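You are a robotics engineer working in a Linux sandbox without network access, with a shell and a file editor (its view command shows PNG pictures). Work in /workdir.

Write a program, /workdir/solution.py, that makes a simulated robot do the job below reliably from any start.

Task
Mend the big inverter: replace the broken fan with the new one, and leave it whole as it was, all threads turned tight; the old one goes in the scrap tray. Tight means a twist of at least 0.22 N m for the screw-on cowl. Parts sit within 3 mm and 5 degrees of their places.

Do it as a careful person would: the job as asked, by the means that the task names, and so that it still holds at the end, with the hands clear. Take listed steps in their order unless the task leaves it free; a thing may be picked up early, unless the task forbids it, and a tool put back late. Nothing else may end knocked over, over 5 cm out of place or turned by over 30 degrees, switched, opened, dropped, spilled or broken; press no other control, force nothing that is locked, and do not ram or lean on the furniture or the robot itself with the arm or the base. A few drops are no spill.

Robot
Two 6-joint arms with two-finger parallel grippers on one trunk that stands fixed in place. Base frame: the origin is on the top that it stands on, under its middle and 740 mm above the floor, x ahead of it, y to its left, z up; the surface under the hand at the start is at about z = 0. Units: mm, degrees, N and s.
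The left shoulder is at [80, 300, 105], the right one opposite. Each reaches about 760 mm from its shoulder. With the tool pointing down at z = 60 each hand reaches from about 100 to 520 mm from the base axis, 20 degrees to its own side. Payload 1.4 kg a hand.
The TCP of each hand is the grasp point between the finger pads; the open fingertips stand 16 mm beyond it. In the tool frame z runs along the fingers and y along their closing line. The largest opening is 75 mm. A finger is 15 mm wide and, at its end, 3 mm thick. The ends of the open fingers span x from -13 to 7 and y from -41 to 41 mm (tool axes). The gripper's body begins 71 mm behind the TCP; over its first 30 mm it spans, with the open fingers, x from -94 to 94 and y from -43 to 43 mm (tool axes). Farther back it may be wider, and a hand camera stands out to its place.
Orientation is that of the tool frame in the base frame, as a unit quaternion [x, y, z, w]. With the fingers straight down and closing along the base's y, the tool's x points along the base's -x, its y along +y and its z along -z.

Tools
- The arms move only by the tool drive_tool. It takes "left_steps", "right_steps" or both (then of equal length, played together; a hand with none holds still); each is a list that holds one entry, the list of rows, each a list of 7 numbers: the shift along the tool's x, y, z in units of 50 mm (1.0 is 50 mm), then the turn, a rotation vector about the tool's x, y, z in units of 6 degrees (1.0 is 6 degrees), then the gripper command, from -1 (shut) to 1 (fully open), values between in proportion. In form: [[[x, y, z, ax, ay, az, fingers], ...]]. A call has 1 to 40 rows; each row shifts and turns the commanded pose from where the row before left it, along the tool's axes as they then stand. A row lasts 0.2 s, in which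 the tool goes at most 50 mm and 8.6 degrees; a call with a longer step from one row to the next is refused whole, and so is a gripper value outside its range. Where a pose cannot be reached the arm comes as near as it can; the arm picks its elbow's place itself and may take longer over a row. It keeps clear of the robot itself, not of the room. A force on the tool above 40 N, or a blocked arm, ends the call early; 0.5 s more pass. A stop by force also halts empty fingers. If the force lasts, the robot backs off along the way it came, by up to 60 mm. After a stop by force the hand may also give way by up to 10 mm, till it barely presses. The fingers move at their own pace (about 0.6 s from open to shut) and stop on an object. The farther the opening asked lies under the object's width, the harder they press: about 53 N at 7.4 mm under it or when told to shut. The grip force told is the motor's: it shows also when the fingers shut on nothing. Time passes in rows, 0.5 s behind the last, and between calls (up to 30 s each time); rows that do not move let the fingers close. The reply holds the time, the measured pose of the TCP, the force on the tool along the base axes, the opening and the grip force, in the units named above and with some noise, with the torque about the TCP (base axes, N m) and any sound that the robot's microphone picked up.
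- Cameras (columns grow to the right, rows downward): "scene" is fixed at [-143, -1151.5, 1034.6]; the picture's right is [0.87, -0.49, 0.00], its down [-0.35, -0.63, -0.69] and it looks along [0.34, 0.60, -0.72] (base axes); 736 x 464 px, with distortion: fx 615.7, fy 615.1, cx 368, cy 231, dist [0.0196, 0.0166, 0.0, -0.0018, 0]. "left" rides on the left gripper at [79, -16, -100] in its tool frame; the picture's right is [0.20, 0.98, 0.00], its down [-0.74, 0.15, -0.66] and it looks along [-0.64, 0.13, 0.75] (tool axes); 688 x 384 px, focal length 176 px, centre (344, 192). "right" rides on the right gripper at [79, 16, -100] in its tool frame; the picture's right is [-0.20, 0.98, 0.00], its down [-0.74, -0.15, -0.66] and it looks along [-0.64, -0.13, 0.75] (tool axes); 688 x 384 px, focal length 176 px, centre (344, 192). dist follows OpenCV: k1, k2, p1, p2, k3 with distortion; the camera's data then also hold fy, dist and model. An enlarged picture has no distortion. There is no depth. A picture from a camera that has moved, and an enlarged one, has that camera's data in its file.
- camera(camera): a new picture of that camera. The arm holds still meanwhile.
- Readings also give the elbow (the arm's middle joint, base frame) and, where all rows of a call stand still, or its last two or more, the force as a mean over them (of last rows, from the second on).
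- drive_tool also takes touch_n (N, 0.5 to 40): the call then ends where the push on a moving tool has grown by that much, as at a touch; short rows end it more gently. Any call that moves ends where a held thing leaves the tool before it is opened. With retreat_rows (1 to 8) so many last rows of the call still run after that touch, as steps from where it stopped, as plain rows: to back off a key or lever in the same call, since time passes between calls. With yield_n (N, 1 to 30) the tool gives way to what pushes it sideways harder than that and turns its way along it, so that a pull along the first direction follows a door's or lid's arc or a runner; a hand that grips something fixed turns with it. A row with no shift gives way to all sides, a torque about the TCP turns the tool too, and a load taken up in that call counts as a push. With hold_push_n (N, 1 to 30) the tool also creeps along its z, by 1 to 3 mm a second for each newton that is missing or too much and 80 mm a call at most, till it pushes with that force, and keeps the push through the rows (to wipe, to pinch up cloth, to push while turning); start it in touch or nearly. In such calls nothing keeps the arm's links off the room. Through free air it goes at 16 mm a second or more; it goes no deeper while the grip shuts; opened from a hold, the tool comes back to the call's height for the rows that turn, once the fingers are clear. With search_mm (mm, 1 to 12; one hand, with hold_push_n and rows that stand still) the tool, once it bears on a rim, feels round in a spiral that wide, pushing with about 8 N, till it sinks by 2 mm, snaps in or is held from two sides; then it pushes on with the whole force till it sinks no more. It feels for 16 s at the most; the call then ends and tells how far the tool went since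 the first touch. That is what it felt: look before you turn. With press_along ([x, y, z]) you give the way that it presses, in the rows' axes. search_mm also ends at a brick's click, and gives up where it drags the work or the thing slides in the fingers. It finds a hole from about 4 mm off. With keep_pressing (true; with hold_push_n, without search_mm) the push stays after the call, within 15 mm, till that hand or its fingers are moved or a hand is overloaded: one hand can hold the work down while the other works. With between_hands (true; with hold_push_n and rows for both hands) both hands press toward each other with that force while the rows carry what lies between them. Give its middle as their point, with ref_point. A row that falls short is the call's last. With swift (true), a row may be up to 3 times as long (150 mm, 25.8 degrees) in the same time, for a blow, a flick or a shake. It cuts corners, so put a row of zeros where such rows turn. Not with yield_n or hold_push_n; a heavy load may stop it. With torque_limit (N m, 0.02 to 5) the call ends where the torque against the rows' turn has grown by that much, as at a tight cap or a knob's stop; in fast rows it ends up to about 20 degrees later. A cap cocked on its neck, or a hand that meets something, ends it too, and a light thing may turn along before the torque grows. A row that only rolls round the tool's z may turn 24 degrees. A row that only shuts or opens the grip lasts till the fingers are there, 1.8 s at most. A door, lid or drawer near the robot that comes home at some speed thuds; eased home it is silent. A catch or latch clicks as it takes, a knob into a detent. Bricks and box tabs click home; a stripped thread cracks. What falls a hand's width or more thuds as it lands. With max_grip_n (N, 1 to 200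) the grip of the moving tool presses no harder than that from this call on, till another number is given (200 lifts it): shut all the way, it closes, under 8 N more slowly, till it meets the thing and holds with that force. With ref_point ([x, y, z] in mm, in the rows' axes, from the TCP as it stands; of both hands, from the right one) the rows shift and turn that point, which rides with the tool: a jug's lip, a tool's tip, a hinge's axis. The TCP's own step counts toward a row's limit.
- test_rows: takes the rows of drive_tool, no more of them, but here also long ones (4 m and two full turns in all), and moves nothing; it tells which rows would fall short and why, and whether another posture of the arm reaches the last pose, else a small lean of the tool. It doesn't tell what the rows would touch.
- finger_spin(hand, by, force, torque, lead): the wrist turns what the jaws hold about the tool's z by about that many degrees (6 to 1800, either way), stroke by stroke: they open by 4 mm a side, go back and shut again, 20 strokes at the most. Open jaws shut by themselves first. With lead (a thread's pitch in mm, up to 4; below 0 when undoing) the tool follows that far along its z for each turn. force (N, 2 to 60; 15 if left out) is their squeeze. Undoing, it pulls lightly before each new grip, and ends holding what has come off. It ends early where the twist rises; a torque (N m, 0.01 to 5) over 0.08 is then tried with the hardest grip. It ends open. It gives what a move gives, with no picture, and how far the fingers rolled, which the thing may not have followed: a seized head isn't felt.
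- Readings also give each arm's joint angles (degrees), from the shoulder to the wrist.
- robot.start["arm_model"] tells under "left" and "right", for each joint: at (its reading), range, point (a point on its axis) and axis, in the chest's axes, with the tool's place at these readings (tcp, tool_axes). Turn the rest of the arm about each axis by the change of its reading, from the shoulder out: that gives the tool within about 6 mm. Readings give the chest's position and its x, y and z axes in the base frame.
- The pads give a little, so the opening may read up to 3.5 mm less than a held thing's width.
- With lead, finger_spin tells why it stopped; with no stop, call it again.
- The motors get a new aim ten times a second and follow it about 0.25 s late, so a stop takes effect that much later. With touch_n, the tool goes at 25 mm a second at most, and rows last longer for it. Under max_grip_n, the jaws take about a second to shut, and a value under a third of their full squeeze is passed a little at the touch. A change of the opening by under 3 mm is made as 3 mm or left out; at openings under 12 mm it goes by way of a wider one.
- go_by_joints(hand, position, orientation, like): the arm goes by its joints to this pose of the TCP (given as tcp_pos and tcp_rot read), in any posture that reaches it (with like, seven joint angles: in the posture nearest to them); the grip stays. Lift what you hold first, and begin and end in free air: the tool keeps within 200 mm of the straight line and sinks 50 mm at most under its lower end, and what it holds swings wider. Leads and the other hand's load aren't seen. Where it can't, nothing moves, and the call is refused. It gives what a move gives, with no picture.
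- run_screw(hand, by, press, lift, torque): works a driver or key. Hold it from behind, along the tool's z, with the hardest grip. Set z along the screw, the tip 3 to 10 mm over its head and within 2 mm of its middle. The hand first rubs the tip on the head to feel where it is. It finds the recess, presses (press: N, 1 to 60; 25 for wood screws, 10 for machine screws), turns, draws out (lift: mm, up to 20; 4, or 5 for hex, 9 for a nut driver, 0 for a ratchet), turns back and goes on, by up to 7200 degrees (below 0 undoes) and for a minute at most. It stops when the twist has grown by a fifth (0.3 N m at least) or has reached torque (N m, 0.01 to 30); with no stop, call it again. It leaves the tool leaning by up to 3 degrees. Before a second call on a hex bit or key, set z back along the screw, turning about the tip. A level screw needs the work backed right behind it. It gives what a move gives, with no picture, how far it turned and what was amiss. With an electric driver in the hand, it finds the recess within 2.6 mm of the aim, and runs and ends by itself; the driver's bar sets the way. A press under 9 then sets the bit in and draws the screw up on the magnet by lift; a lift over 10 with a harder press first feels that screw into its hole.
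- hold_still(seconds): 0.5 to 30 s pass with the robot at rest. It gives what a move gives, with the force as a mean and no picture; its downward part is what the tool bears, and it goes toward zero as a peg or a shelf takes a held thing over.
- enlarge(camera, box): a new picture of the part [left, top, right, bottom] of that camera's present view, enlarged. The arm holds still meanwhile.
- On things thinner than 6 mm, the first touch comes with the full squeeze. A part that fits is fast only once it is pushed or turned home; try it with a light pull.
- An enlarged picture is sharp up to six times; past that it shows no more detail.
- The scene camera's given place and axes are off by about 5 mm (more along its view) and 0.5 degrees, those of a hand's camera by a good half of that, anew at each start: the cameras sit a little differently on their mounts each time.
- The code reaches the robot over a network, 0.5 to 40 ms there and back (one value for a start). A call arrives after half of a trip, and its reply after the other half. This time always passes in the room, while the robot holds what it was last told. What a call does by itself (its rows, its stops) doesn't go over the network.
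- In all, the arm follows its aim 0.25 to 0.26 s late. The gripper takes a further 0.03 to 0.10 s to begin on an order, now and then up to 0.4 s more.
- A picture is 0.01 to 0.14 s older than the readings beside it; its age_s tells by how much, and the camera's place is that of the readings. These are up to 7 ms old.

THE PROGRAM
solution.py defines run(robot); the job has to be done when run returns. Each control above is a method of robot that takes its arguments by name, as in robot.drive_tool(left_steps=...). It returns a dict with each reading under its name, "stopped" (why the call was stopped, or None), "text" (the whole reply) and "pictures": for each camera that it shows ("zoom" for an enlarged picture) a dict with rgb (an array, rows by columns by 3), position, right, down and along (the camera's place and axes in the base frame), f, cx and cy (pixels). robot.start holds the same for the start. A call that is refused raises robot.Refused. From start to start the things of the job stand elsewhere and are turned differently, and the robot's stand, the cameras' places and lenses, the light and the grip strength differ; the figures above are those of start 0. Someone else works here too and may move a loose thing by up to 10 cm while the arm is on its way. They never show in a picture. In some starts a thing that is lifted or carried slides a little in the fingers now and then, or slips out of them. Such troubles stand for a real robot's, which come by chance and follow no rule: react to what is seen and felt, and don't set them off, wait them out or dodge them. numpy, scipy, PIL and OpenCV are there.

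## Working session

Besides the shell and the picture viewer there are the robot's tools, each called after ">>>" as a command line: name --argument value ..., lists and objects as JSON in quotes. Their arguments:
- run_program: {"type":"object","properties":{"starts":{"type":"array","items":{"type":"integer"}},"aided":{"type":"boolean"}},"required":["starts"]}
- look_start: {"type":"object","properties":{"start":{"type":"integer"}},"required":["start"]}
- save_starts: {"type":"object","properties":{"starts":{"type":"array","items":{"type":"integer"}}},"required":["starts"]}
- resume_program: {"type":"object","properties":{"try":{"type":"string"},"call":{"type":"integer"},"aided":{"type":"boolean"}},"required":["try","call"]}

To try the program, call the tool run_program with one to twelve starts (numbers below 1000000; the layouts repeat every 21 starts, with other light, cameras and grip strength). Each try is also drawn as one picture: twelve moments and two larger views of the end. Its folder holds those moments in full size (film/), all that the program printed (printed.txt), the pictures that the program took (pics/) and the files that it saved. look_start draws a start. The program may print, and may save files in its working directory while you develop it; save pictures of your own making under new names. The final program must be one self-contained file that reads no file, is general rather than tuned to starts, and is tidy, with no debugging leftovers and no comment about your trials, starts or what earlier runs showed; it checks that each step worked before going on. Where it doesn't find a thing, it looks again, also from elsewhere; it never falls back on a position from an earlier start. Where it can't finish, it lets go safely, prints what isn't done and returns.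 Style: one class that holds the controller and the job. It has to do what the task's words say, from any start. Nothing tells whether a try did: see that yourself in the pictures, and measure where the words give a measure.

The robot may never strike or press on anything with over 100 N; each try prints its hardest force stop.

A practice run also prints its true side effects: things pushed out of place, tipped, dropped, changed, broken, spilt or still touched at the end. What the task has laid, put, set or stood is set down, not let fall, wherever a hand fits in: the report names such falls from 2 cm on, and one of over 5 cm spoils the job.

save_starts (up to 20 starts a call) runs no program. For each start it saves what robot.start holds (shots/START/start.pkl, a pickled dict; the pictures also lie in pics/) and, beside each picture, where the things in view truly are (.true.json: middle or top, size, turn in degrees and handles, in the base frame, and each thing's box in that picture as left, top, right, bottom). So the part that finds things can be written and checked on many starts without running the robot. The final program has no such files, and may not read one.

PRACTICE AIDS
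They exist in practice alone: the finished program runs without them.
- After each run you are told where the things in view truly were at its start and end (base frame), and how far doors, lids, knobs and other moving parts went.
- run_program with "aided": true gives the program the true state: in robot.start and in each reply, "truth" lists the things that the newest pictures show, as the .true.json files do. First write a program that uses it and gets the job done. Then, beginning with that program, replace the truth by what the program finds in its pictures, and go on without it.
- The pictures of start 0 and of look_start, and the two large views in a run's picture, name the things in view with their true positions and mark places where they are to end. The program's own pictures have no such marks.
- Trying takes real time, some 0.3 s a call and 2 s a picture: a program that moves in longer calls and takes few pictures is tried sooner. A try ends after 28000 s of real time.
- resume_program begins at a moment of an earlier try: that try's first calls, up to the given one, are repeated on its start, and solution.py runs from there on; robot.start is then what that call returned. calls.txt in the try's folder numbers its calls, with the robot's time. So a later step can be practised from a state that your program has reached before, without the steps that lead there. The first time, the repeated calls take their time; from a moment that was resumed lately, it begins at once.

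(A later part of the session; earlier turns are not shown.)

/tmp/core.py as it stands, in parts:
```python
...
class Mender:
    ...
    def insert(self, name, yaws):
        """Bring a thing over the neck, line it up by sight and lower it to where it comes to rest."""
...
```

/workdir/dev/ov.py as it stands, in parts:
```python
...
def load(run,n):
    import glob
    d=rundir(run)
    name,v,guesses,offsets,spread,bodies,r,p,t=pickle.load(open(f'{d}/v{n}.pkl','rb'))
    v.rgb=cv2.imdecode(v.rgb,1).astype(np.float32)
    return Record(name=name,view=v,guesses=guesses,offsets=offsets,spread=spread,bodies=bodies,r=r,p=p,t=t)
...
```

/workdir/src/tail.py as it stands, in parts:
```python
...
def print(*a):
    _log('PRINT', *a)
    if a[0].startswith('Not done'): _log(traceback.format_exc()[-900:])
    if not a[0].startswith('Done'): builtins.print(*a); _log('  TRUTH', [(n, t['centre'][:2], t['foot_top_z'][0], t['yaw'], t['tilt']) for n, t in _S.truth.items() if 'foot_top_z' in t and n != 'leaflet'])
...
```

```bash
cd /workdir; sed -n 560,800p src/part3.py
```

```text
            half = (40, 20, 14)[min(len(sights), 2)]
            view = self.snapshot(arm, surroundings(model, known, half))
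            pose = self.examine(arm, view, name, known, LOOSE, half, around(half / 3, 7))
            if pose is not None:
                sights.append((view.joints, np.linalg.inv(view.pose) @ pose @ shift(0, 0, model.top)))
                misses = self.solve_errors(arm, name, sights, tips)
            if len(sights) >= 5 and tips is not None or not sights and swing:
                break
        if len(sights) < 3 or np.median(length(misses[:, :3])) > 2.5:
            arm.errors = np.zeros(15)
            self.search(name, (known[2, 3],))
            raise RuntimeError(f"the {name} was not seen well enough to calibrate the {arm.name} arm")
        arm.calibrated = True

    def solve_errors(self, arm, name, sights, tips):
        model, known = MODELS[name], self.poses[name]
        joints, seen = (np.array(part) for part in zip(*sights))
        first = backward(arm.build, arm.first)
        noise = np.repeat((0.5, 0.25) if name == "cowl" else (0.8, 0.8), 3)

        def misses(values):
            mark = upright(*values[15:17], known[2, 3] + model.top, values[17])
            poses = self.true_tool(arm, joints, values) @ nudged(arm.mount, values[9:15]) @ seen
            steps = np.array([gap(mark, pose @ turn(model.likeness * round(
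                wrapped(values[17] - heading(pose)) / model.likeness) * Z)) for pose in poses])
            return steps

        def residuals(values):
            scaled = (misses(values) / noise).ravel()
            drift = self.true_tool(arm, first, values)[0, :3, 3] - arm.first[:3, 3]
            parts = [scaled / (1 + scaled ** 2 / 6) ** 0.25, drift / 6, values[:6] / (0.7, 0.7, 0.7, 4, 4, 4),
                     values[9:12] / 5, values[12:15] / 0.3]
            if tips is not None:
                moved = nudged(arm.mount, values[9:15]) @ np.linalg.inv(arm.mount)
                parts.append((placed(moved, tips[None])[0] - 10 * Z) / 0.5)
            return np.concatenate(parts)

        latest = self.true_tool(arm, joints[-1], arm.errors)[0] @ nudged(arm.mount, arm.errors[9:]) @ seen[-1]
        values = least_squares(residuals, np.r_[arm.errors, latest[:2, 3], heading(latest)]).x
        arm.errors = values[:15]
        self.poses[name] = upright(*values[15:17], known[2, 3], values[17])
        return misses(values)

    def find_fallen(self, arm):
        name, arm.load = arm.load, None
        self.poses[name] = frame(middle_of(MODELS[name], self.tool(arm) @ arm.held) * (1, 1, 0))
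        self.fallen.add(name)
        self.set_fingers(arm, 75)
        self.rise(arm, max(190 - self.tool(arm)[2, 3], 15))
        self.search(name)
        raise RuntimeError(f"the {name} slipped out of the hand")

    def check_load(self, arm):
        """Measure how the thing sits in the hand."""
        model = MODELS[arm.load]
        view = self.snapshot(arm, surroundings(model, self.tool(arm) @ arm.held, 8))
        view.pose = nudged(arm.mount, arm.errors[9:])
        guesses = [shift(0, 0, 10) @ turn(angle * Y) @ shift(0, 0, -10) @ arm.held for angle in around(20, 4)]
        fingers = [(np.eye(4), finger, 1.5) for finger in finger_solids(arm.opening)]
        pose = recognise(view, model, guesses, grid(around(12, 1.5), [0], around(18, 1.5)), IN_HAND, fingers, 0.68)
        arm.measured = pose is not None
        if arm.measured:
            arm.held = pose

    # Choosing grips and places

    def strain(self, arm, name, tools, margin):
        """A cost for each tool pose: infinite where it is barred, too low, or it or its lift is near a joint's end."""
        costs = np.full(tools.shape[:-2], np.inf)
        usable = (tools[..., 2, :3] @ HAND.T).min(-1) + tools[..., 2, 3] > 2 * margin - 2
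        for barred in arm.barred:
            usable &= abs((tools - barred) / (0.14, 0.14, 0.14, 30)).max((-1, -2)) > 1
        if usable.any():
            rise = 10 if name in self.fallen else MODELS[name].rise
            joints, lifted = (self.joints_for(arm, shift(0, 0, z) @ tools[usable]) for z in (0, rise))
            leeway = np.minimum(self.leeway(arm, joints), self.leeway(arm, lifted))
            effort = 0.1 * abs(joints[:, 5]) + 0.3 * abs(joints[:, 4] - 90) + 2 * np.maximum(10 - leeway, 0)
            costs[usable] = np.where(leeway > margin, effort, np.inf)
        return costs

    def crowding(self, pose, grip, obstacles, margin):
        """A cost for how near the hand comes to anything on its way to a grip on a thing at a pose."""
        rooms = []
        for points in (HAND, finger_points(min(grip.width + 17, 75))):
            points = placed(pose, np.vstack([placed(grip.pose, points) + step * grip.away for step in (0, HOVER)]))
            rooms.append(min(self.clearance(points, obstacles), points[:, 2].min()))
        return 3 * max(6 - rooms[1], 0) if rooms[0] > margin and rooms[1] > 0 else np.inf

    def choose(self, arm, name, goals, margin, source, grips, accept=None):
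        """The best of the grips on a thing at source (None: in the hand) and the index of a goal for it, or None."""
        obstacles = self.furniture(arm) + self.things(name)
        tools, costs = np.array([grip.pose for grip in grips]), np.array([grip.cost for grip in grips], float)
        if source is not None:
            costs += self.strain(arm, name, source @ tools, margin)
            for index in np.flatnonzero(np.isfinite(costs)):
                costs[index] += self.crowding(source, grips[index], obstacles, margin)
        usable, refused = np.flatnonzero(np.isfinite(costs)), set()
        if len(usable) == 0 or not goals:
            return None
        poses = stacked(goals)
        costs = costs[usable] + self.strain(arm, name, poses @ tools[usable], margin) + np.c_[[cost for _, cost in goals]]
        for flat in np.argsort(costs, axis=None)[:3000]:
            goal, index = np.unravel_index(flat, costs.shape)
            if np.isinf(costs[goal, index]):
                break
            if goal not in refused and self.crowding(poses[goal, 0], grips[usable[index]], obstacles, margin) < np.inf:
                if accept is None or accept(poses[goal, 0]):
                    return grips[usable[index]], goal
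                refused.add(goal)
        return None

    def free_spots(self, name, step=25):
        """Places on the bench, each with its cost, where a thing has room around it."""
        neck, radius = self.poses["inverter"][:3, 3], 1.25 * MODELS[name].radius
        spots = grid(np.arange(130, 481, step), neck[1] + around(450, step), [2])
        others = [pose[:3, 3] for other, pose in self.poses.items() if other not in (name, "inverter")]
        spare = self.clearance(spots[:, None], self.furniture(self.main) + self.things(name)) - radius
        spare = np.minimum(spare, np.min([length(spots[:, :2] - p[:2]) for p in others + self.avoided], axis=0) - 75 - radius / 2)
        away = length(spots[:, :2] - neck[:2])
        costs = 0.08 * away + 0.5 * np.maximum(45 - spare, 0)
        usable = (spare > 8) & (self.main.side * (spots[:, 1] - neck[1]) < 280)
        return [(upright(*spot[:2], 0, yaw), cost) for spot, cost in zip(spots[usable], costs[usable])
                for yaw in range(0, 360, 30)]

    def spots_near(self, name, pose, step):
        return [(spot, cost + 0.05 * length(spot[:2, 3] - pose[:2, 3])) for spot, cost in self.free_spots(name, step)]

    def slanted_spots(self, name, attitudes, penalty):
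        """Places for a thing that is tipped by an angle toward one of its sides; best with its high side to the arm."""
        model, spots, places = MODELS[name], self.free_spots(name, 50), []
        corners = np.vstack([part.corners for part in model.solids])
        for angle, side in attitudes:
            attitude = turn(angle * Y) @ turn(side * Z) @ shift(0, 0, -model.top / 2)
            attitude[2, 3] -= placed(attitude, corners)[:, 2].min()
            for spot, cost in spots:
                outward = (spot[:3, 3] - self.main.build.base)[:2]
                awkward = 0.2 * abs(length(outward) - 360) + 25 * np.sign(angle - 89) * spot[:2, 0] @ outward / length(outward)
                places.append((spot @ attitude, cost + awkward + penalty + angle))
        return places

    def tipping_spots(self, name):
        """Where a thing that is held by its rim can be set on its far edge, to sink upright as the hand draws off."""
        return self.slanted_spots(name, grid((22, 35), MODELS[name].form.sides), 100)

    def resting_spots(self, name):
        return self.slanted_spots(name, MODELS[name].form.rests, 200)

    def plan(self, name, goals):
        """The arm and grip that take a thing to one of the goals, or else to a spot on the bench on the way."""
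        source, usual, fallen = self.poses[name], usual_grips(MODELS[name]), name in self.fallen
        grips = all_grips(MODELS[name]) if fallen else usual
        arms = sorted((arm for arm in self.arms if arm.calibrated or not fallen), key=lambda arm: self.distance(arm, source))
        finishers = [self.main] + [arm for arm in arms if arm is not self.main and name == "old fan"]
        spots = self.spots_near(name, source, 50 if fallen else 25)
        ways = [(finishers, goals, usual, None),
                (arms, spots, grips, lambda spot: any(self.choose(arm, name, goals, 9, spot, usual) for arm in finishers))]
        trials = [(margin, way) for margin in (7, 3) for way in ways]
        if fallen:
            tipping, resting = self.tipping_spots(name), self.resting_spots(name)
            ways = [(arms, tipping, grips, None),
                    (arms, resting, grips, lambda spot: self.choose(self.main, name, tipping, 9, spot, grips)),
                    (arms, spots + resting, grips, None)]
            trials += [(margin, way) for way in ways for margin in (7, 3)]
        for margin, (hands, places, choices, accept) in trials:
            for arm in hands:
                choice = self.choose(arm, name, places, margin, source, choices, accept)
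                if choice:
                    return arm, choice[0], None if places is goals else places[choice[1]][0]
        for arm in self.arms:
            arm.barred.clear()
        self.search(name)
        raise RuntimeError(f"no grip on the {name} is within reach")

    # Taking and placing

    def clasp(self, arm, name, grip):
        """Shut the fingers on a thing and check its width."""
        self.set_fingers(arm, 0)
        if abs(arm.opening - grip.width) > 3:
            self.set_fingers(arm, grip.width + 24)
            raise RuntimeError(f"the fingers missed the {name}")
        meant, found = np.linalg.inv(grip.pose), np.linalg.inv(self.tool(arm)) @ self.poses[name]
        arm.grip, arm.held = grip, nudged(meant, gap(meant, found) * (1, 0, 1, 0, 1, 0))

    def let_go(self, arm, height):
        """Ease the push, open the fingers and draw them off the load."""
        self.drive(arm, arm.joints[None], 4)
        name, arm.load = arm.load, None
        self.poses[name] = self.tool(arm) @ arm.held
        (self.fallen.add if lean(self.poses[name]) > 30 else self.fallen.discard)(name)
        self.set_fingers(arm, arm.opening + 16)
        self.rise(arm, height, up=self.poses[name][:3, :3] @ arm.grip.away)

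    def confirm(self, arm, name):
        """Whether a thing lies about where its grip was planned. One just studied from above is trusted once."""
        known, trusted, self.studied = self.poses[name], self.studied == name and name in self.fallen, None
        seen = self.look(arm, name, 22)
        step = gap(known, self.poses[name])
        if seen and length(step[:3]) < 15 and length(step[3:]) < 10:
            return True
        if trusted:
            self.poses[name] = known
        elif not seen or name in self.fallen:
            self.search(name, (0, 55, 88) if name == "old fan" else (0, 88))
        return trusted

    def fetch(self, name, goals):
        """Pick a thing up with a grip that suits its goals; gives the spot on the way, if one is needed."""
        for _ in range(25):
            known = self.poses[name]
            arm, grip, stop = self.plan(name, goals())
            self.use(arm)
            if not arm.calibrated:
                self.calibrate(arm, name)
                continue
            self.set_fingers(arm, grip.width + 17)
            if self.approach(arm, known @ grip.pose, HOVER * known[:3, :3] @ grip.away) and self.confirm(arm, name):
                break
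        else:
            raise RuntimeError(f"the {name} was not where it had been seen")
        target, up = self.poses[name] @ grip.pose, self.poses[name][:3, :3] @ grip.away
        self.settle(arm, shift(*28 * up) @ target, 2.5, 2)
        if self.lower(arm, target, touch=9, step=6, up=up) > 5:
            self.rise(arm, 25, up=up)
            arm.barred.append(target)
            raise RuntimeError(f"the fingers were stopped short of the {name}")
        self.settle(arm, target, 1.5, 3)
        self.clasp(arm, name, grip)
        arm.load = name
        self.rise(arm, 12, 3)
        self.rise(arm, MODELS[name].rise - 8)
        self.check_load(arm)
        return stop

    def carry(self, arm, goals, height):
        """Take the load to a height above the best of the goals; gives that goal's index, or None if none suits."""
        grip = Record(**{**vars(arm.grip), "pose": np.linalg.inv(arm.held)})
        for _ in range(25):
            choice = self.choose(arm, arm.load, goals, 2, None, [grip])
            if choice is None:
                break
```

```bash
cd /workdir; cat src/tail.py; cat dev/b2.sh dev/brief.sh dev/sum.sh dev/st.py; ls runs/037*93 | head -20
```

```text
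# ---- development logging (not part of the final program)
import pickle, builtins, time, traceback
np.set_printoptions(precision=1, suppress=True, linewidth=200)
_LOG = open('log.txt', 'w', buffering=1); _S = Record(n=0, depth=0, v=0, truth={}, me=None, t0=time.time(), fits=[])
def _log(*a): builtins.print(f'[{_S.n}]' + ' ' * _S.depth, *a, file=_LOG)
def print(*a):
    _log('PRINT', *a)
    if a[0].startswith('Not done'): _log(traceback.format_exc()[-900:])
    if not a[0].startswith('Done'): builtins.print(*a); _log('  TRUTH', [(n, t['centre'][:2], t['foot_top_z'][0], t['yaw'], t['tilt']) for n, t in _S.truth.items() if 'foot_top_z' in t and n != 'leaflet'])
def _fmt(x):
    if isinstance(x, np.ndarray) and x.shape == (4, 4):
        f = x if x[2, 2] > 0 else x @ FLIP
        return f'<{x[0,3]:.1f} {x[1,3]:.1f} {x[2,3]:.1f} y{heading(f):.1f} l{lean(f):.1f}>'
    if isinstance(x, Record): return getattr(x, 'name', None) or (f'grip(w{x.width} c{x.cost:.0f} phi{180 - lean(x.pose):.0f})' if hasattr(x, 'width') else 'R')
    if isinstance(x, np.ndarray) and x.shape == (3,): return str(x)
    if isinstance(x, float): return f'{x:.2f}'
    if isinstance(x, (tuple, list)) and len(x) < 7: return '(' + ' '.join(map(_fmt, x)) + ')'
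    if isinstance(x, (str, int, bool, np.bool_)) or x is None: return str(x)
    return '.'
def _trace(name):
    f = getattr(Mender, name)
    def g(self, *a, **k):
        _S.me = self; _log(name, *map(_fmt, a)); _S.depth += 1
        try: r = f(self, *a, **k)
        finally: _S.depth -= 1
        if r is not None: _log(' =', _fmt(r))
        return r
    setattr(Mender, name, g)
for _n in 'travel approach lower look check_place study search calibrate check_load plan clasp fetch put set_down insert grip_cowl twist tighten inspect find_inverter find_fallen'.split(): _trace(_n)
_call = Mender.call
def _c(self, control, **k):
    if time.time() - _S.t0 > 1700: _log('PRINT Not done: dev time limit'); raise SystemExit
    r = _call(self, control, **k); _S.n += 1
    for t in r.get('truth', []): _S.truth[t['name']] = t
    if control == 'test_rows' and 'fall short' in r['text']: _log('   test', r['text'][:260].replace('\n', ' '))
    if control == 'drive_tool':
        arm = self.arms[0 if 'left_steps' in k else 1]; h = arm.name
        extra = [l for l in r['text'].split('\n') if not l.startswith(('left', 'right', 'chest', 'time', 'truth', 'stopped in')) or 'short' in l or 'reach' in l]
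        _log(f"   d{len(k[h + '_steps'][0])}", _fmt(self.tool(arm)), 'e', gap(arm.command, arm.reading), 'F', r[h + '_force'], 'Tz', arm.torque, 'o', arm.opening, 'STOP ' + r['stopped'][11:17] + r['stopped'][30:70] if r['stopped'] else '', extra or '')
    return r
Mender.call = _c
_fit = fit
def fit(view, pose, edges, spread, bodies=(), reach=3.0):
    r = _fit(view, pose, edges, spread, bodies, reach); _S.fits.append(r); return r
_rec = recognise
def recognise(view, model, guesses, offsets, spread, bodies=(), *k):
    name = next(n for n, m in MODELS.items() if m.edges is model.edges); _S.v += 1; _S.fits = []
    r = _rec(view, model, guesses, offsets, spread, bodies, *k); p, share, count = max(_S.fits[1::2], key=lambda f: f[1] * f[2] / (f[2] + 6))
    if r is not None and spread is not IN_HAND: p = along_bar(view, p, model, bodies)
    T = _S.me.tool(_S.me.holder(name)) if spread is IN_HAND else np.eye(4)
    tn = {'cowl': 'screw-on cowl', 'filter': 'dust filter', 'old fan': 'broken fan', 'tray': 'scrap tray', 'inverter': 'big inverter'}.get(name, name); t = _S.truth.get(tn)
    _log(f'   v{_S.v}', name, 'OK' if r is not None else 'FAIL', _fmt(T @ p), f'{share:.2f} {count}', ('slid', gap(_S.me.holder(name).held, p)) if spread is IN_HAND else '', 'truth', t and (t['centre'][:2], t['foot_top_z'][0], t['yaw'], t['tilt']))
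    v = Record(**{**vars(view), 'rgb': cv2.imencode('.jpg', view.rgb.astype(np.uint8), [cv2.IMWRITE_JPEG_QUALITY, 97])[1]})
    pickle.dump((name, v, guesses, offsets, spread, bodies, r, p, t and {**t, 'T': T}), open(f'v{_S.v}.pkl', 'wb'))
    return r
_tum = recognise_tumbled
def recognise_tumbled(view, model, guess, bodies):
    name = next(n for n, m in MODELS.items() if m is model); _S.v += 1; r = _tum(view, model, guess, bodies); _S.fits = []
    tn = {'cowl': 'screw-on cowl', 'filter': 'dust filter', 'old fan': 'broken fan'}.get(name, name); t = _S.truth.get(tn)
    _log(f'   t{_S.v}', name, 'FAIL' if r is None else f'OK {r[:3, 3] + r[:3, 2] * model.height / 2} lean {lean(r):.0f} axis {r[:3, 2]}', 'truth', t and (t['centre'], t['tilt']))
    v = Record(**{**vars(view), 'rgb': cv2.imencode('.jpg', view.rgb.astype(np.uint8), [cv2.IMWRITE_JPEG_QUALITY, 97])[1]})
    pickle.dump((name, v, guess, None, None, bodies, r, guess if r is None else r, t), open(f'v{_S.v}.pkl', 'wb'))
    return r
_solve = Mender.solve_errors
def _s(self, arm, name, sights, tips):
    r = _solve(self, arm, name, sights, tips); _log('   errors', arm.errors, 'tips', tips, 'rms', np.sqrt((r ** 2).mean(0)).round(2).tolist(), _fmt(self.poses[name])); return r
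Mender.solve_errors = _s
_attempt = Mender.attempt
def _a(self, step, tries=7):
    pickle.dump({k: v for k, v in vars(self).items() if k != 'robot'}, open(f'state{_S.n}.pkl', 'wb')); _log('STEP', step.__name__, f'real {time.time() - _S.t0:.0f}s')
    return _attempt(self, step, tries)
Mender.attempt = _a
#!/bin/sh
/workdir/dev/brief.sh $1 $2 $3 | grep -v -e '\] lower' -e 'check_load' -e '\] = [-0-9.]*$' -e 'STOP row' -e '\] look' -e '\] plan' -e '\] fetch' -e set_down -e '\] = <' -e TRUTH -e '\] travel' | sed "s/('slid' array//" | cut -c1-${4:-150}
#!/bin/sh
# brief.sh run from to [all]
f=$(ls -d /workdir/runs/$1)/log.txt
awk -F'[][]' -v a=$2 -v b=$3 '$2>=a && $2<=b' $f | if [ -z "$4" ]; then grep -v -e '^\[[0-9]*\] *d[0-9].*o [0-9.]* *$' -e '^\[[0-9]*\] *= \(True\|False\|\.\)$'; else cat; fi | sed 's/  */ /g; s/\.0\b//g; s/, / /g' | cut -c1-190
#!/bin/sh
# one line per start of a run: setbacks with call numbers
for d in /workdir/runs/$1_start*; do echo "$(basename $d): $(grep -E 'PRINT (Setback|Not|The)' $d/log.txt | sed -E 's/ +PRINT (Setback: )?(the )?/ /' | tr '\n' ' ' | cut -c1-400)"; done
import sys,glob,pickle; sys.path.insert(0,'/workdir/dev')
from plans import *
def state(run,n):
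    d=rundir(run); s=int(d.split('start')[1]); m=mk(s%21)
    k=max(int(f.split('state')[1][:-4]) for f in glob.glob(d+'/state*.pkl') if int(f.split('state')[1][:-4])<=n)
    vars(m).update(pickle.load(open(f'{d}/state{k}.pkl','rb'))); return m
def show(m,name,goals):
    try: a,g,stop=m.plan(name,goals)
    except RuntimeError as e: return print('  ',e)
    print('  ',a.name,'w',g.width,'phi',round(180-lean(g.pose)),'stop',None if stop is None else (stop[:3,3].round(),round(lean(stop)),stop[:3,2].round(1))); return stop
calls.txt
film
film.png
log.txt
pics
printed.txt
solution.py
state0.pkl
state196.pkl
state240.pkl
state292.pkl
state343.pkl
state57.pkl
state830.pkl
v1.pkl
v10.pkl
v100.pkl
v101.pkl
v102.pkl
v103.pkl
```

```bash
cd /workdir; dev/sum.sh 037; grep -n "STEP\|PRINT" runs/037_start93/log.txt | cut -c1-140
```

```text
037_start100: 
037_start101: [182] cowl slipped out of the hand. [484] cowl could not be set aside. [661] Not done: dev time limit 
037_start102: [255] new fan slipped out of the hand. 
037_start91: [238] old fan slipped out of the hand. 
037_start92: 
037_start93: [155] cowl slipped out of the hand. [248] inverter was not where it had been. [525] right arm met something. [712] filter did not go in. [759] inverter was not where it had been. [953] Not done: dev time limit 
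037_start94: [667] new fan was not found. [730] Not done: dev time limit 
037_start95: 
037_start96: 
037_start97: 
037_start98: [166] cowl slipped out of the hand. [447] cowl could not be set aside. [524] no room to set the cowl down. [524] no room to set the cowl down. [525] no room to set the cowl down. [525] no room to set the cowl down. [525] no room to set the cowl down. [525] Not done (no room to set the cowl down): take the cowl off, take the filter out, scrap the old fan, fit the new fan, put the filter back, screw
037_start99: 
1:[0] STEP survey real 0s
96:[57] PRINT Done: find the parts.
97:[57] STEP remove_cowl real 96s
264:[155] PRINT Setback: the cowl slipped out of the hand.
327:[196] PRINT Done: take the cowl off.
328:[196] STEP remove_filter real 390s
400:[240] PRINT Done: take the filter out.
401:[240] STEP scrap_old_fan real 450s
416:[248] PRINT Setback: the inverter was not where it had been.
486:[292] PRINT Done: scrap the old fan.
487:[292] STEP fit_new_fan real 535s
557:[343] PRINT Done: fit the new fan.
558:[343] STEP fit_filter real 607s
818:[525] PRINT Setback: the right arm met something.
1081:[712] PRINT Setback: the filter did not go in.
1157:[759] PRINT Setback: the inverter was not where it had been.
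1263:[830] PRINT Done: put the filter back.
1264:[830] STEP fit_cowl real 1471s
1454:[953]  PRINT Not done: dev time limit
```

```bash
cd /workdir; dev/b2.sh 037_start93 140 262 170; grep "TRUTH" runs/037_start93/log.txt | cut -c1-330
```

```text
[140] clasp right cowl grip(w48 c9 phi20)
[141] twist 90.84
[144] find_fallen right
[146] search cowl
[147] study cowl [ 337.4 -192. 80.8]
[147] approach right <337.4 -192 235.8 y21.3 l12>
[151] t28 cowl OK [ 342.7 -192.1 122.7] lean 0 axis [-0. 0. 1.] truth ([339 -194 124] 0)
[151] v29 cowl OK <341.8 -192.3 91.8 y152.7 l0.2> 0.84 130 truth ([339 -194] 92 -27 0)
[151] approach right <341.9 -192.3 235.8 y70.9 l12>
[155] t30 cowl OK [ 342.5 -191.8 123.5] lean 0 axis [-0. -0. 1.] truth ([339 -194 124] 0)
[155] v31 cowl OK <342.2 -192.3 92.2 y152.7 l0> 0.83 131 truth ([339 -194] 92 -27 0)
[155] PRINT Setback: the cowl slipped out of the hand.
[155] grip_cowl 1
[160] v32 cowl OK <342.3 -192.4 92.2 y152.6 l0> 0.86 127 truth ([339 -194] 92 -27 0)
[166] clasp right cowl grip(w14 c3 phi20)
[167] twist 94.67
[171] v33 cowl OK <348.4 -189.8 135.6 y65.1 l0.4> 0.86 110 ([ 3.3 0.9 -0.3 -0.8 1.8 -0.1])) truth ([346 -192] 135 65 0)
[171] approach right <228.4 -391.3 65.4 y-30.1 l21.9> [ 0. 0. 72.]
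[172] test right hand would fall short: row 24 25 (row 24: the arm would meet the robot's body; short by 14 mm and 0 degrees; another posture of the arm reaches the last 
[172] approach right <403.4 -416.3 65.4 y-30.1 l21.9> [ 0. 0. 72.]
[177] v34 cowl OK <407.1 -417.9 71.9 y-30 l0.3> 0.88 113 ([-0.  -0.1 0.1 0.1 0.  0.1])) truth ([407 -418] 70 -30 1)
[177] put right <405 -417 0 y-30 l0>
[196] v35 cowl OK <407.9 -419.5 1.5 y-30 l0.7> 0.89 135 truth ([408 -418] 0 -30 0)
[196] PRINT Done: take the cowl off.
[196] STEP remove_filter real 390s
[196] inspect filter
[200] v36 inverter OK <343.8 -192 0.3 y-99.1 l0.3> 0.66 83 truth ([313 -158] 0 -53 0)
[201] v37 filter OK <341.8 -191.8 86.1 y-53.9 l0.2> 0.89 120 truth ([339 -194] 85 -54 0)
[201] = (right grip(w17 c1 phi10) None)
[202] approach right <340.1 -192 125.9 y6.1 l9.8> [ 0.1 0. 32. ]
[206] v38 filter OK <341.3 -192 86.2 y-114 l0.2> 0.92 125 truth ([339 -194] 85 -54 0)
[212] clasp right filter grip(w17 c1 phi10)
[216] v39 filter OK <347.5 -190.1 126.3 y-113.7 l1.6> 0.89 102 ([-0.3 0.4 0.1 -0.3 -0.2 0.2])) truth ([344 -192] 124 -53 2)
[216] approach right <154.6 -142.8 40.7 y60.2 l9.9> [ 0. 0. 72.]
[217] test right hand would fall short: row 21 22 (row 21: the arm would meet the robot's body; short by 3 mm and 0 degrees; another posture of the arm reaches the last p
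[217] approach right <254.1 -366.6 40.7 y-29.8 l9.9> [ 0. 0. 72.]
[221] v40 filter OK <253.9 -367 70.9 y-149.7 l0.9> 0.90 103 ([ 0.1 -0.  -0.1 -0.  0.1 0. ])) truth ([254 -369] 69 -90 1)
[221] put right <255 -367 0 y-150 l0>
[240] v41 filter OK <256.4 -368.5 1.9 y-149.9 l0.7> 0.92 132 truth ([257 -369] 0 -90 0)
[240] PRINT Done: take the filter out.
[240] STEP scrap_old_fan real 450s
[240] inspect old fan
[244] v42 inverter FAIL <343.5 -192.5 0 y-92.4 l0.1> 0.50 88 truth ([313 -158] 0 -53 0)
[244] find_inverter <343.8 -192 0.3 y-99.1 l0.3> 110
[248] v43 inverter OK <344.6 -192.3 -1.5 y-138 l0.2> 0.60 108 truth ([313 -158] 0 -53 0)
[248] PRINT Setback: the inverter was not where it had been.
[248] = (right grip(w12 c1 phi10) None)
[249] approach right <343.6 -193.6 98.9 y42 l9.9> [ 0.1 -0. 32. ]
[254] v44 old fan OK <342.9 -192 56.4 y-53.5 l0.2> 0.94 62 truth ([340 -194] 55 -53 0)
[254] = (right grip(w12 c1 phi10) None)
[255] approach right <341.8 -190.7 101.7 y-53.6 l10> [-0.1 -0.1 32. ]
[260] v45 old fan OK <342.1 -193.7 56.2 y-53.6 l0.1> 0.93 57 truth ([340 -194] 55 -53 0)
[155]   TRUTH [('big inverter', [344.0, -149.0], 0.0, -96.0, 0), ('new fan', [99.0, 9.0], 0.0, 87.0, 0), ('screw-on cowl', [339.0, -194.0], 92.0, -27.0, 0), ('scrap tray', [297.0, -566.0], 0.0, -53.0, 0)]
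[248]   TRUTH [('big inverter', [313.0, -158.0], 0.0, -53.0, 0), ('new fan', [99.0, 9.0], 0.0, 87.0, 0), ('screw-on cowl', [408.0, -418.0], 0.0, -30.0, 0), ('scrap tray', [297.0, -566.0], 0.0, -53.0, 0), ('dust filter', [257.0, -369.0], 0.0, -90.0, 0), ('broken fan', [340.0, -194.0], 55.0, -53.0, 0)]
[525]   TRUTH [('big inverter', [313.0, -158.0], 0.0, -53.0, 0), ('new fan', [340.0, -194.0], 55.0, 37.0, 0), ('screw-on cowl', [408.0, -418.0], 0.0, -30.0, 0), ('scrap tray', [297.0, -566.0], 0.0, -53.0, 0), ('dust filter', [197.0, -77.0], 81.0, -30.0, 4), ('broken fan', [297.0, -566.0], 4.0, -54.0, 0)]
[712]   TRUTH [('big inverter', [313.0, -158.0], 0.0, -53.0, 0), ('new fan', [340.0, -194.0], 55.0, 37.0, 0), ('screw-on cowl', [408.0, -418.0], 0.0, -30.0, 0), ('scrap tray', [297.0, -566.0], 0.0, -53.0, 0), ('dust filter', [229.0, -369.0], 0.0, -120.0, 0), ('broken fan', [297.0, -566.0], 4.0, -54.0, 0)]
[759]   TRUTH [('big inverter', [313.0, -158.0], 0.0, -53.0, 0), ('new fan', [340.0, -194.0], 55.0, 37.0, 0), ('screw-on cowl', [408.0, -418.0], 0.0, -30.0, 0), ('scrap tray', [297.0, -566.0], 0.0, -53.0, 0), ('dust filter', [218.0, -160.0], 162.0, -48.0, 5), ('broken fan', [297.0, -566.0], 4.0, -54.0, 0)]
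```

```bash
cd /workdir; dev/brief.sh 037_start93 40 100 all | cut -c1-175 | head -90; cat runs/037_start93/printed.txt | tail -20
```

```text
[40] v10 tray FAIL <332.8 17.3 0.9 y48.2 l0> 0.04 2 truth ([297 -566] 0 -53 0)
[40] = False
[40] approach right <190.1 -190.7 205 y40 l12>
[42] d4 <190.7 -188.5 205.1 y39.7 l13> e [ 0.5 2.2 0.1 0.3 0.3 -0.2] F [0.1 0.9 1.5] Tz 0.07 o 75 
[42] = True
[43] check_place right tray [ 308. -496. 0.] None
[44] v11 tray FAIL <282.1 -484.3 0.3 y28.4 l0> 0.06 2 truth ([297 -566] 0 -53 0)
[44] = False
[44] check_place right tray [72. 96. 0.] None
[45] v12 tray FAIL <52.8 98.2 -1.4 y89.8 l0.1> 0.37 27 truth ([297 -566] 0 -53 0)
[45] = False
[45] check_place right tray [144. 372. 0.] None
[46] v13 tray FAIL <130.9 392.1 -0.1 y171.4 l0> 0.17 7 truth ([297 -566] 0 -53 0)
[46] = False
[47] check_place None tray [ 520. -360. 0.] None
[48] v14 tray FAIL <519.4 -383.8 -1.1 y87.5 l0.1> 0.48 22 truth ([297 -566] 0 -53 0)
[48] = False
[48] check_place None tray [356. 8. 0.] None
[49] v15 tray FAIL <331.1 34.2 0.6 y32 l0> 0.07 4 truth ([297 -566] 0 -53 0)
[49] = False
[49] check_place None tray [ 72. -92. 0.] None
[50] v16 tray FAIL <84.4 -112.5 1.8 y81.5 l0> 0.24 17 truth ([297 -566] 0 -53 0)
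[50] = False
[50] approach right <229.9 -300 205 y0 l12>
[52] d8 <226.6 -299.5 205.1 y-1 l13.2> e [-3.3 -0.5 0. -0.3 -0.2 -1.2] F [2.7 1.2 1.9] Tz -0.07 o 75 
[53] d1 <229.6 -301.2 203.8 y-0.3 l12.3> e [-0.3 -1.3 -1.3 -0.4 0.7 -0.5] F [-2.3 1 -3.9] Tz -0.08 o 75 
[53] = True
[54] check_place right tray [ 292. -568. 0.] None
[55] v17 tray OK <297.2 -565 0.8 y126.4 l0.5> 1.00 73 truth ([297 -566] 0 -53 0)
[55] = True
[55] search new fan
[56] check_place None new fan [92. 12. 0.] None
[57] v18 new fan OK <92 8 -1.3 y87.4 l0.5> 0.81 110 truth ([99 9] 0 87 0)
[57] = True
[57] PRINT Done: find the parts.
[57] STEP remove_cowl real 96s
[57] grip_cowl 1
[58] d1 <230.2 -301.3 204.8 y-0.3 l12.4> e [ 0.3 -1.4 -0.3 -0.4 0.6 -0.5] F [-0.7 1.3 -3.7] Tz -0.1 o 75 
[58] travel right <338.7 -192.3 182.9 y2 l20>
[59] d9 <335.3 -193.6 204 y3.5 l18.6> e [-3.9 0.2 -0.9 0. 1.3 1.7] F [-3.1 -1.7 -3.4] Tz 0.09 o 75 
[60] d2 <334.8 -193 181.7 y3.2 l18.3> e [-4.4 0.8 -1.3 -0.2 1.7 1.3] F [3.8 1.3 1.6] Tz 0.04 o 75 
[61] d1 <339.4 -192.1 182.8 y2.1 l20> e [ 0.8 -0.1 -0. 0.3 0. 0. ] F [-1.9 -0.1 -2.1] Tz 0.09 o 75 
[61] look right cowl
[62] v19 cowl OK <342.2 -192.2 86.2 y-88 l0> 0.89 133 truth ([339 -194] 86 -88 0)
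[62] = True
[62] lower right <338.8 -192.3 151.1 y2 l20>
[63] d2 <339.4 -192.7 178 y1.6 l20.6> e [ 0.1 1. 0.5 0.1 -0.5 -0.1] F [3.2 1 2.2] Tz 0.05 o 75 
[64] d2 <340 -192.9 173.5 y1.6 l20.5> e [ 1.3 -0.8 1.3 -0.2 -0.4 -0.6] F [1.3 -0.1 2.5] Tz 0.07 o 75 
[65] d2 <339.5 -193.1 167.2 y1.6 l20.1> e [ 0.9 -1.1 0.2 -0.2 0. -0.5] F [2.4 1.1 3] Tz -0.05 o 75 
[66] d2 <338.9 -193.4 161.9 y1.6 l20.2> e [-0.1 -0.3 0.2 -0.3 -0.2 -0.4] F [4.3 1.6 1.8] Tz -0.02 o 75 
[67] d2 <339.3 -192.3 156.4 y1.6 l20.1> e [ 0.6 -0.2 -0. 0. 0. -0.3] F [2 1.6 3.5] Tz -0.04 o 75 
[68] d2 <339.7 -192.2 150.4 y1.8 l20.1> e [ 1. 0. -0.7 -0.1 -0.1 -0.2] F [3.9 0.9 2.4] Tz -0.05 o 75 
[68] = -0.74
[68] clasp right cowl grip(w48 c9 phi20)
[69] d1 <339.6 -192.1 150.6 y1.9 l20.1> e [ 1.3 -0.9 -0.4 -0. -0.1 -0.3] F [-1.7 0.5 -0.1] Tz -0.06 o 47.4 
[69] twist 64.97
[70] d11 <340.8 -193.2 150.8 y65.8 l20.2> e [ 1. 2. -0.8 0.1 -0.1 -1.5] F [-5 -0.6 0.6] Tz -0.1 o 47.4 
[70] = .
[71] d1 <341.4 -194.1 150.9 y67 l20.3> e [ 1.6 1.1 -0.7 0.1 -0.4 -0.3] F [-1.9 0.1 -1.2] Tz -0.06 o 75 
[71] grip_cowl 1
[72] d1 <341.4 -194.1 151 y67 l20.3> e [ 1.6 1.2 -0.6 0.1 -0.4 -0.3] F [-2.4 0.2 -1.3] Tz -0.08 o 75 
[73] d2 <343.8 -193.3 154.5 y67.2 l20.7> e [ 2.1 1.5 -0. 0.2 -0.6 0.2] F [-2 -0.6 -3.4] Tz -0.03 o 75 
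[74] d26 <338.4 -188.5 153 y-22.5 l19.3> e [-0.7 2.5 -0.5 0.6 0.2 1.9] F [-0.7 -2 -1.8] Tz 0.08 o 75 
[74] look right cowl
[75] v20 cowl OK <341.8 -192.2 86.4 y-23.8 l0> 0.89 122 truth ([339 -194] 86 -23 0)
[75] = True
[76] d1 <340 -189.7 153 y-24.4 l19.9> e [ 1.3 1.1 1.8 0.5 -0.2 -0.4] F [0.7 -0.6 1.4] Tz 0.07 o 75 
[77] d1 <337.9 -191.6 149.9 y-24.1 l20.1> e [-0.8 -0.8 -1.5 -0.4 0. -0.5] F [2.4 1.2 2.3] Tz 0.07 o 75 
[78] d1 <338.2 -191.5 150 y-24.1 l20.1> e [ 0. -2. -1.4 -0.5 0.2 -0.7] F [-1.8 -1.3 -2.2] Tz -0.02 o 75 
[78] clasp right cowl grip(w14 c3 phi20)
[79] d1 <339.1 -191.1 150.3 y-24.1 l20.2> e [ 0.7 -1.2 -1.1 -0.2 -0. -0.7] F [-1.9 -0.3 0.3] Tz 0.02 o 13.5 
[79] twist 91.07
[80] d16 <340.8 -195.6 150.8 y65 l20.3> e [ 1.4 -0. -1.3 0.2 -0.1 -2.5] F [-6.8 -0.8 -6.8] Tz -0.11 o 13.2 
[80] = .
[81] d1 <341.3 -195.8 151.3 y66.5 l20.1> e [ 1.6 0.6 -0.8 -0.1 -0.2 -0.8] F [-1.2 -0.2 -0.9] Tz -0.03 o 75 
[81] grip_cowl 1
[82] d1 <341.4 -195.8 151.3 y66.5 l20.1> e [ 1.7 0.6 -0.8 -0.1 -0.2 -0.8] F [-1.2 -0.6 -0.9] Tz -0.03 o 75 
[83] d2 <343.6 -195.1 154.3 y66.7 l20.5> e [ 2.3 0.3 -0.6 0.1 -0.6 -0. ] F [-3.1 -0.3 -3.1] Tz 0.08 o 75 
[84] d26 <340.5 -191.4 153.1 y-24.3 l20> e [ 1.7 -0.1 -0.9 0. -0.2 0.8] F [3.7 -0.3 2.1] Tz 0.06 o 75 
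[84] look right cowl
[85] v21 cowl OK <341.9 -192.1 87.5 y66 l0> 0.86 101 truth ([339 -194] 87 66 0)
[85] = True
[86] d1 <339.9 -190.5 152.4 y-24.8 l20.1> e [ 1.2 0.2 0.1 0.2 -0.2 -0.8] F [3.9 1.5 1.8] Tz 0.12 o 75 
[86] clasp right cowl grip(w48 c9 phi20)
[87] d1 <339.6 -191.6 151.9 y-24.7 l20.1> e [ 0.9 -1.1 -0.5 -0.2 0. -0.9] F [-2.8 -1.9 -0.4] Tz 0 o 47.4 
[87] twist 91.68
[88] d16 <340.8 -194.6 152.6 y64.6 l20> e [ 0.8 -0.1 -0.4 0.1 -0.1 -3.2] F [-3.1 -0.6 -6.4] Tz -0.09 o 47.4 
[88] = .
[89] d1 <341.2 -194.9 153 y66.1 l20> e [ 1.2 -0.4 -0. 0. -0.3 -1.8] F [-0.4 0.2 -1.8] Tz -0.03 o 75 
[89] grip_cowl 1
Setback: the cowl slipped out of the hand.
Setback: the inverter was not where it had been.
Setback: the right arm met something.
Setback: the filter did not go in.
Setback: the inverter was not where it had been.
```

```bash
cd /workdir; dev/brief.sh 037_start93 132 172 all | cut -c1-185; python3 - <<'E'
import pickle,sys
sys.path.insert(0,'/tmp')
E
```

```text
[132] d1 <339.4 -191.2 155.7 y-24.6 l20.1> e [ 0.3 0.1 -0. -0.4 0.2 0.1] F [-2.1 -1.6 -0.1] Tz -0.02 o 13.5 
[132] twist 91.58
[133] d16 <340.6 -194 156.2 y65.6 l19.2> e [ 0.2 -0.5 -0.4 -0.6 0.6 -1.3] F [-4.7 -1.9 -2.4] Tz -0.13 o 13.5 
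[133] = .
[134] d7 <340.4 -193.9 156.5 y66.6 l19> e [ -0.2 0.1 -13.7 -0.1 0.2 1.1] F [6.3 2 5.2] Tz 0.04 o 13.5 STOP row 4 the force on the tool changed by as muc 
[135] d1 <340.4 -194.2 156.3 y66.5 l19> e [ 0.1 -0.6 -0.2 -0.1 -0.1 -0.1] F [3.1 0.5 1.8] Tz -0.03 o 75 
[135] grip_cowl 1
[136] d1 <340.4 -194.2 156.3 y66.5 l19> e [ 0.1 -0.6 -0.2 -0.1 -0.1 -0.1] F [2.9 0.7 1.4] Tz -0.07 o 75 
[137] d1 <340.3 -194.5 158.4 y66.5 l19.1> e [-0.1 -0.2 -1. 0.1 -0.1 -0. ] F [-1.3 0.7 -2.3] Tz -0.1 o 75 
[138] d26 <336.3 -191.4 158.2 y-23.2 l19.3> e [-2.5 0.5 -0.2 -0. 0.6 1.3] F [-2.4 -1.6 -2.4] Tz 0.1 o 75 
[138] look right cowl
[139] v27 cowl OK <341.9 -192.1 91.7 y-113.6 l0.1> 0.86 101 truth ([339 -194] 91 -113 0)
[139] = True
[140] d1 <337.8 -190.7 157.4 y-23.9 l19.8> e [-1. 0. 0.8 -0.1 0.2 -0.4] F [-1.4 -1.3 0.3] Tz 0.08 o 75 
[140] clasp right cowl grip(w48 c9 phi20)
[141] d1 <338.2 -190.7 157.5 y-23.9 l20> e [-0.6 0. 0.9 -0.1 -0.1 -0.4] F [2 -0.4 3.1] Tz 0.04 o 47.1 
[141] twist 90.84
[142] d16 <340.9 -195 158.1 y64.7 l19.8> e [ 0.8 -0.8 0.9 -0.1 -0.3 -2.8] F [-4.4 -0.2 -3.3] Tz -0.07 o 47.1 
[142] = .
[143] d8 <342.9 -195.1 170.6 y64.7 l20.4> e [ 1.9 -0.1 -1.4 0.3 -0.6 -0.3] F [-0.7 1.1 -3.3] Tz 0.09 o 47.1 
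[144] d4 <345.4 -194.2 199.2 y64.9 l21.2> e [ 2.6 0.5 0.7 0.2 -1.1 -0.2] F [-0.3 0.5 0.3] Tz 0.02 o 0 STOP row 4 the held thing left the tool; the comma 
[144] find_fallen right
[145] d1 <345.5 -194.3 199.2 y64.9 l21.2> e [ 0.2 -0.3 0. -0. 0. -0. ] F [-1.4 0.5 -0.3] Tz -0.04 o 74.7 
[146] d2 <347.4 -193.8 213.5 y65.1 l21.8> e [ 1.8 0.6 -0.7 0.2 -0.7 0. ] F [-3.8 0 -3.7] Tz -0.01 o 74.7 
[146] search cowl
[147] study cowl [ 337.4 -192. 80.8]
[147] approach right <337.4 -192 235.8 y21.3 l12>
[149] d2 <348.8 -193.3 235 y65.4 l22.5> e [ 1.3 0.5 -0.6 0.3 -0.9 -0. ] F [-4.5 -0.9 -4.7] Tz -0.02 o 74.7 
[150] d8 <338.1 -192.5 235.4 y22.2 l16.6> e [ 0.2 0.9 -0.3 0.5 -0.5 1.2] F [-1.6 -1.3 -2] Tz 0.07 o 74.7 
[150] = True
[150] look right cowl 25
[151] t28 cowl OK [ 342.7 -192.1 122.7] lean 0 axis [-0. 0. 1.] truth ([339 -194 124] 0)
[151] v29 cowl OK <341.8 -192.3 91.8 y152.7 l0.2> 0.84 130 truth ([339 -194] 92 -27 0)
[151] = True
[151] approach right <341.9 -192.3 235.8 y70.9 l12>
[153] d9 <344.1 -193.7 235.1 y70.8 l17.3> e [ 2.1 -0.8 -0.7 -0. -0.2 -1.4] F [-1.2 -0.8 -3.1] Tz -0.06 o 74.7 
[154] d1 <342.1 -192 236.1 y72.8 l17.3> e [ 0.4 -0.1 0.3 -0.1 -0.2 0.4] F [4.8 1.1 2.9] Tz -0.07 o 74.7 
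[154] = True
[154] look right cowl 25
[155] t30 cowl OK [ 342.5 -191.8 123.5] lean 0 axis [-0. -0. 1.] truth ([339 -194 124] 0)
[155] v31 cowl OK <342.2 -192.3 92.2 y152.7 l0> 0.83 131 truth ([339 -194] 92 -27 0)
[155] = True
[155] = True
[155] PRINT Setback: the cowl slipped out of the hand.
[155] TRUTH [('big inverter' [344 -149] 0 -96 0) ('new fan' [99 9] 0 87 0) ('screw-on cowl' [339 -194] 92 -27 0) ('scrap tray' [297 -566] 0 -53 0)]
[155] grip_cowl 1
[156] d1 <341.3 -192 235.7 y73.3 l17.3> e [-0.4 -0.1 -0.1 -0.2 -0.3 0.8] F [1.6 -0.2 0.7] Tz -0.07 o 74.7 
[156] travel right <339.2 -190.8 189.1 y-27.3 l20>
[157] d17 <334.5 -189.6 234.8 y-24.3 l20.2> e [-4.3 0.6 -0.8 0. 0.9 3.2] F [3.6 0.6 3.5] Tz 0.05 o 74.7 
[158] d4 <333.4 -189.9 188.5 y-25.1 l18.7> e [-5.4 0.3 -0.7 -0.1 1.2 1.8] F [4.1 2.1 2.7] Tz 0.07 o 74.7 
[159] d1 <338.4 -188.6 189.2 y-26.3 l19.7> e [0.1 0.1 0.2 0.2 0.1 0.6] F [1.5 0 -0.5] Tz 0.1 o 74.7 
[159] look right cowl
[160] v32 cowl OK <342.3 -192.4 92.2 y152.6 l0> 0.86 127 truth ([339 -194] 92 -27 0)
[160] = True
[160] lower right <339.2 -190.9 157.1 y-27.4 l20>
[161] d2 <340.2 -190 183.6 y-27.2 l20.4> e [ 1.2 0.3 -0.2 -0.1 -0.3 0.1] F [3.4 1.7 2.7] Tz 0.07 o 74.7 
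[162] d2 <340.2 -191.5 178.7 y-27.9 l20.4> e [ 0.8 -0.5 0.3 0.1 -0.4 -0.4] F [1 1.9 0.8] Tz 0.05 o 74.7 
[163] d2 <339.8 -191.8 173.6 y-27.9 l20.2> e [ 0.5 -0.9 0.4 -0. -0.2 -0.5] F [2.1 1.2 1.7] Tz 0.04 o 74.7 
[164] d2 <339.7 -191.7 167.5 y-27.9 l20.1> e [ 0.3 -0.5 -0.3 -0. 0. -0.4] F [2.4 1.8 2.1] Tz 0.01 o 74.7 
[165] d2 <340 -191.6 161.7 y-27.9 l20.1> e [ 0.6 -0.2 -0.7 -0.1 -0. -0.3] F [3.1 1 2.7] Tz -0.03 o 74.7 
[166] d2 <340 -191.4 157.2 y-27.8 l20.1> e [ 0.5 0.2 0.1 -0.1 0. -0.4] F [3.1 1.8 2.6] Tz -0.01 o 74.7 
[166] = 0.16
[166] clasp right cowl grip(w14 c3 phi20)
[167] d1 <339.5 -191.4 156.7 y-27.8 l20.1> e [ 0.1 -0. -0.4 -0.1 -0.1 -0.4] F [5.6 2.3 2.9] Tz -0.06 o 13.5 
[167] twist 94.67
[168] d16 <343 -193.2 159 y63.8 l20.6> e [ 2. 1. 1.4 0.7 -0.1 -3.6] F [-3.8 0.2 -4.6] Tz -0.05 o 13.5 
[168] = .
[169] d8 <344.8 -192.3 171.8 y64.7 l21.1> e [ 1.6 1.4 -1.1 0.2 -0.7 0.9] F [-0.4 -0.3 -4.2] Tz 0.09 o 13.5 
[170] d4 <347.6 -191.1 201 y65.1 l21.7> e [ 2.9 1. 1.3 0.3 -0.8 0.1] F [-4 -1.7 -5.8] Tz 0.02 o 13.5 
[170] check_load right
[171] v33 cowl OK <348.4 -189.8 135.6 y65.1 l0.4> 0.86 110 ('slid' array([ 3.3 0.9 -0.3 -0.8 1.8 -0.1])) truth ([346 -192] 135 65 0)
[171] set_down right None
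[171] approach right <228.4 -391.3 65.4 y-30.1 l21.9> [ 0. 0. 72.]
[172] test right hand would fall short: row 24 25 (row 24: the arm would meet the robot's body; short by 14 mm and 0 degrees; another posture of the arm reaches the last pose)
[172] = False
[172] approach right <403.4 -416.3 65.4 y-30.1 l21.9> [ 0. 0. 72.]
```

View /workdir/runs/037_start93/film.png

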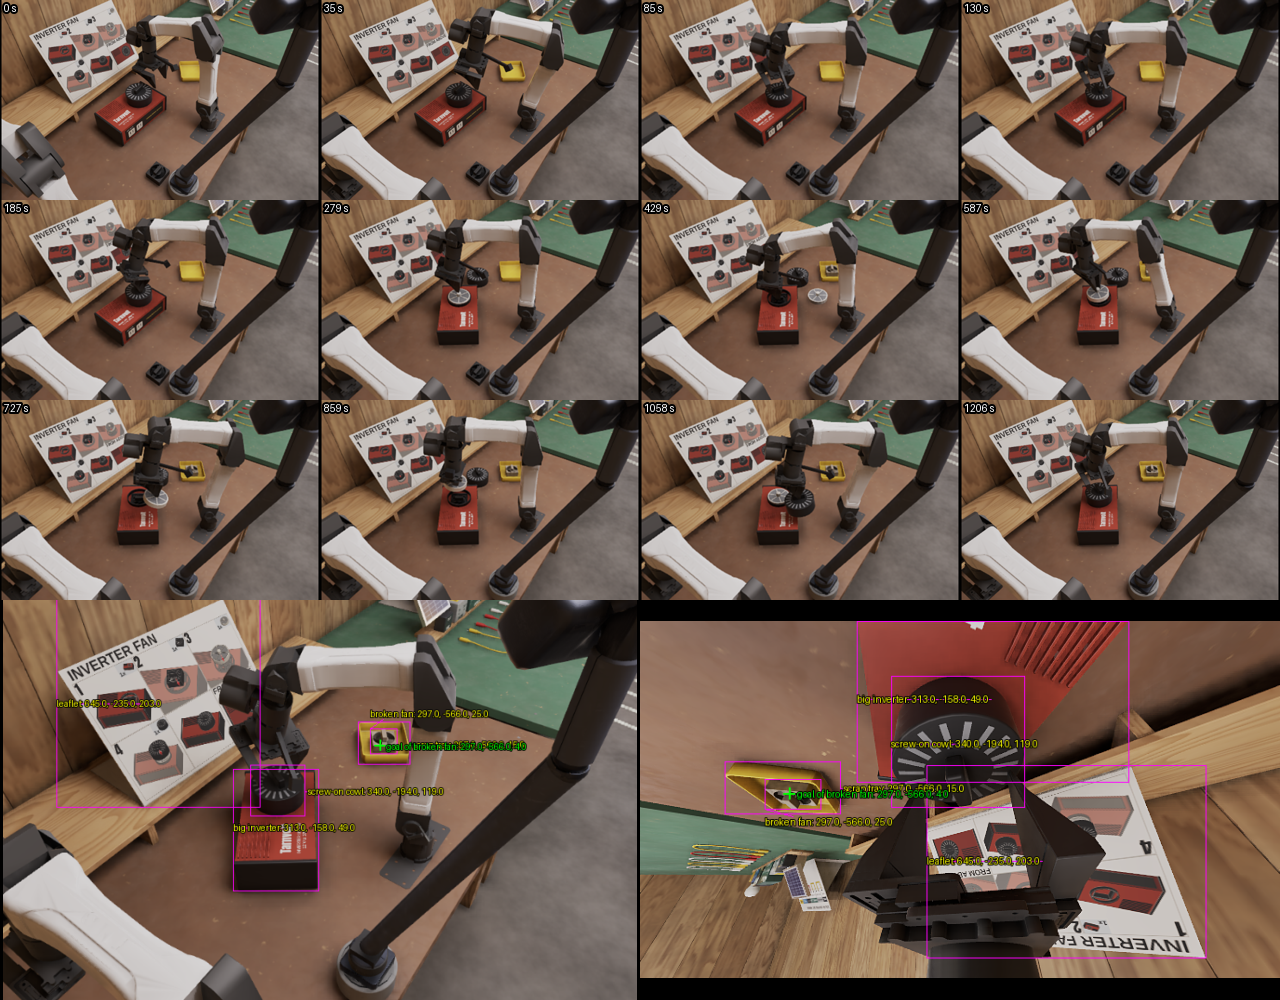

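```bash
cd /workdir; awk '$1>=155 && $1<=202' runs/037_start93/calls.txt | cut -c1-60 | grep -v drive_tool | head -20; sed -n 165,172p runs/037_start93/calls.txt | cut -c1-80; ls runs/037_start93/pics | sed -n 1,200p | grep png | sed -n 30,52p | tr '\n' ' '; python3 - <<'E'
import pickle,sys
sys.path.insert(0,'/workdir/dev')
from plans import *
for n in (31,32,33,34,35,36,37):
    t=pickle.load(open(f'/workdir/runs/037_start93/v{n}.pkl','rb'))
    print(n,t[0],t[-1] and (t[-1]['centre'],t[-1]['yaw']))
E
```

```text
155 209.8 s enlarge
160 230.5 s enlarge
171 245.0 s enlarge
172 245.2 s test_rows
173 245.3 s test_rows
177 252.0 s enlarge
196 270.8 s enlarge
200 276.9 s enlarge
201 277.2 s enlarge
165 235.7 s drive_tool
166 236.6 s drive_tool
167 237.8 s drive_tool
168 241.5 s drive_tool
169 243.6 s drive_tool
170 245.0 s drive_tool
171 245.0 s enlarge
172 245.2 s test_rows
083_zoom.png 095_zoom.png 105_zoom.png 116_zoom.png 127_zoom.png 139_zoom.png 148_zoom.png 160_zoom.png 169_right.png 173_zoom.png 178_zoom.png 184_zoom.png 196_zoom.png 203_zoom.png 223_zoom.png 227_zoom.png 228_zoom.png 234_zoom.png 244_zoom.png 250_zoom.png 270_zoom.png 274_zoom.png 278_right.png 31 cowl ([339.0, -194.0, 124.0], -27.0)
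32 cowl ([339.0, -194.0, 124.0], -27.0)
33 cowl ([346.0, -192.0, 167.0], 65.0)
34 cowl ([407.0, -418.0, 103.0], -30.0)
35 cowl ([408.0, -418.0, 32.0], -30.0)
36 inverter ([313.0, -158.0, 49.0], -53.0)
37 filter ([339.0, -194.0, 102.0], -54.0)
```

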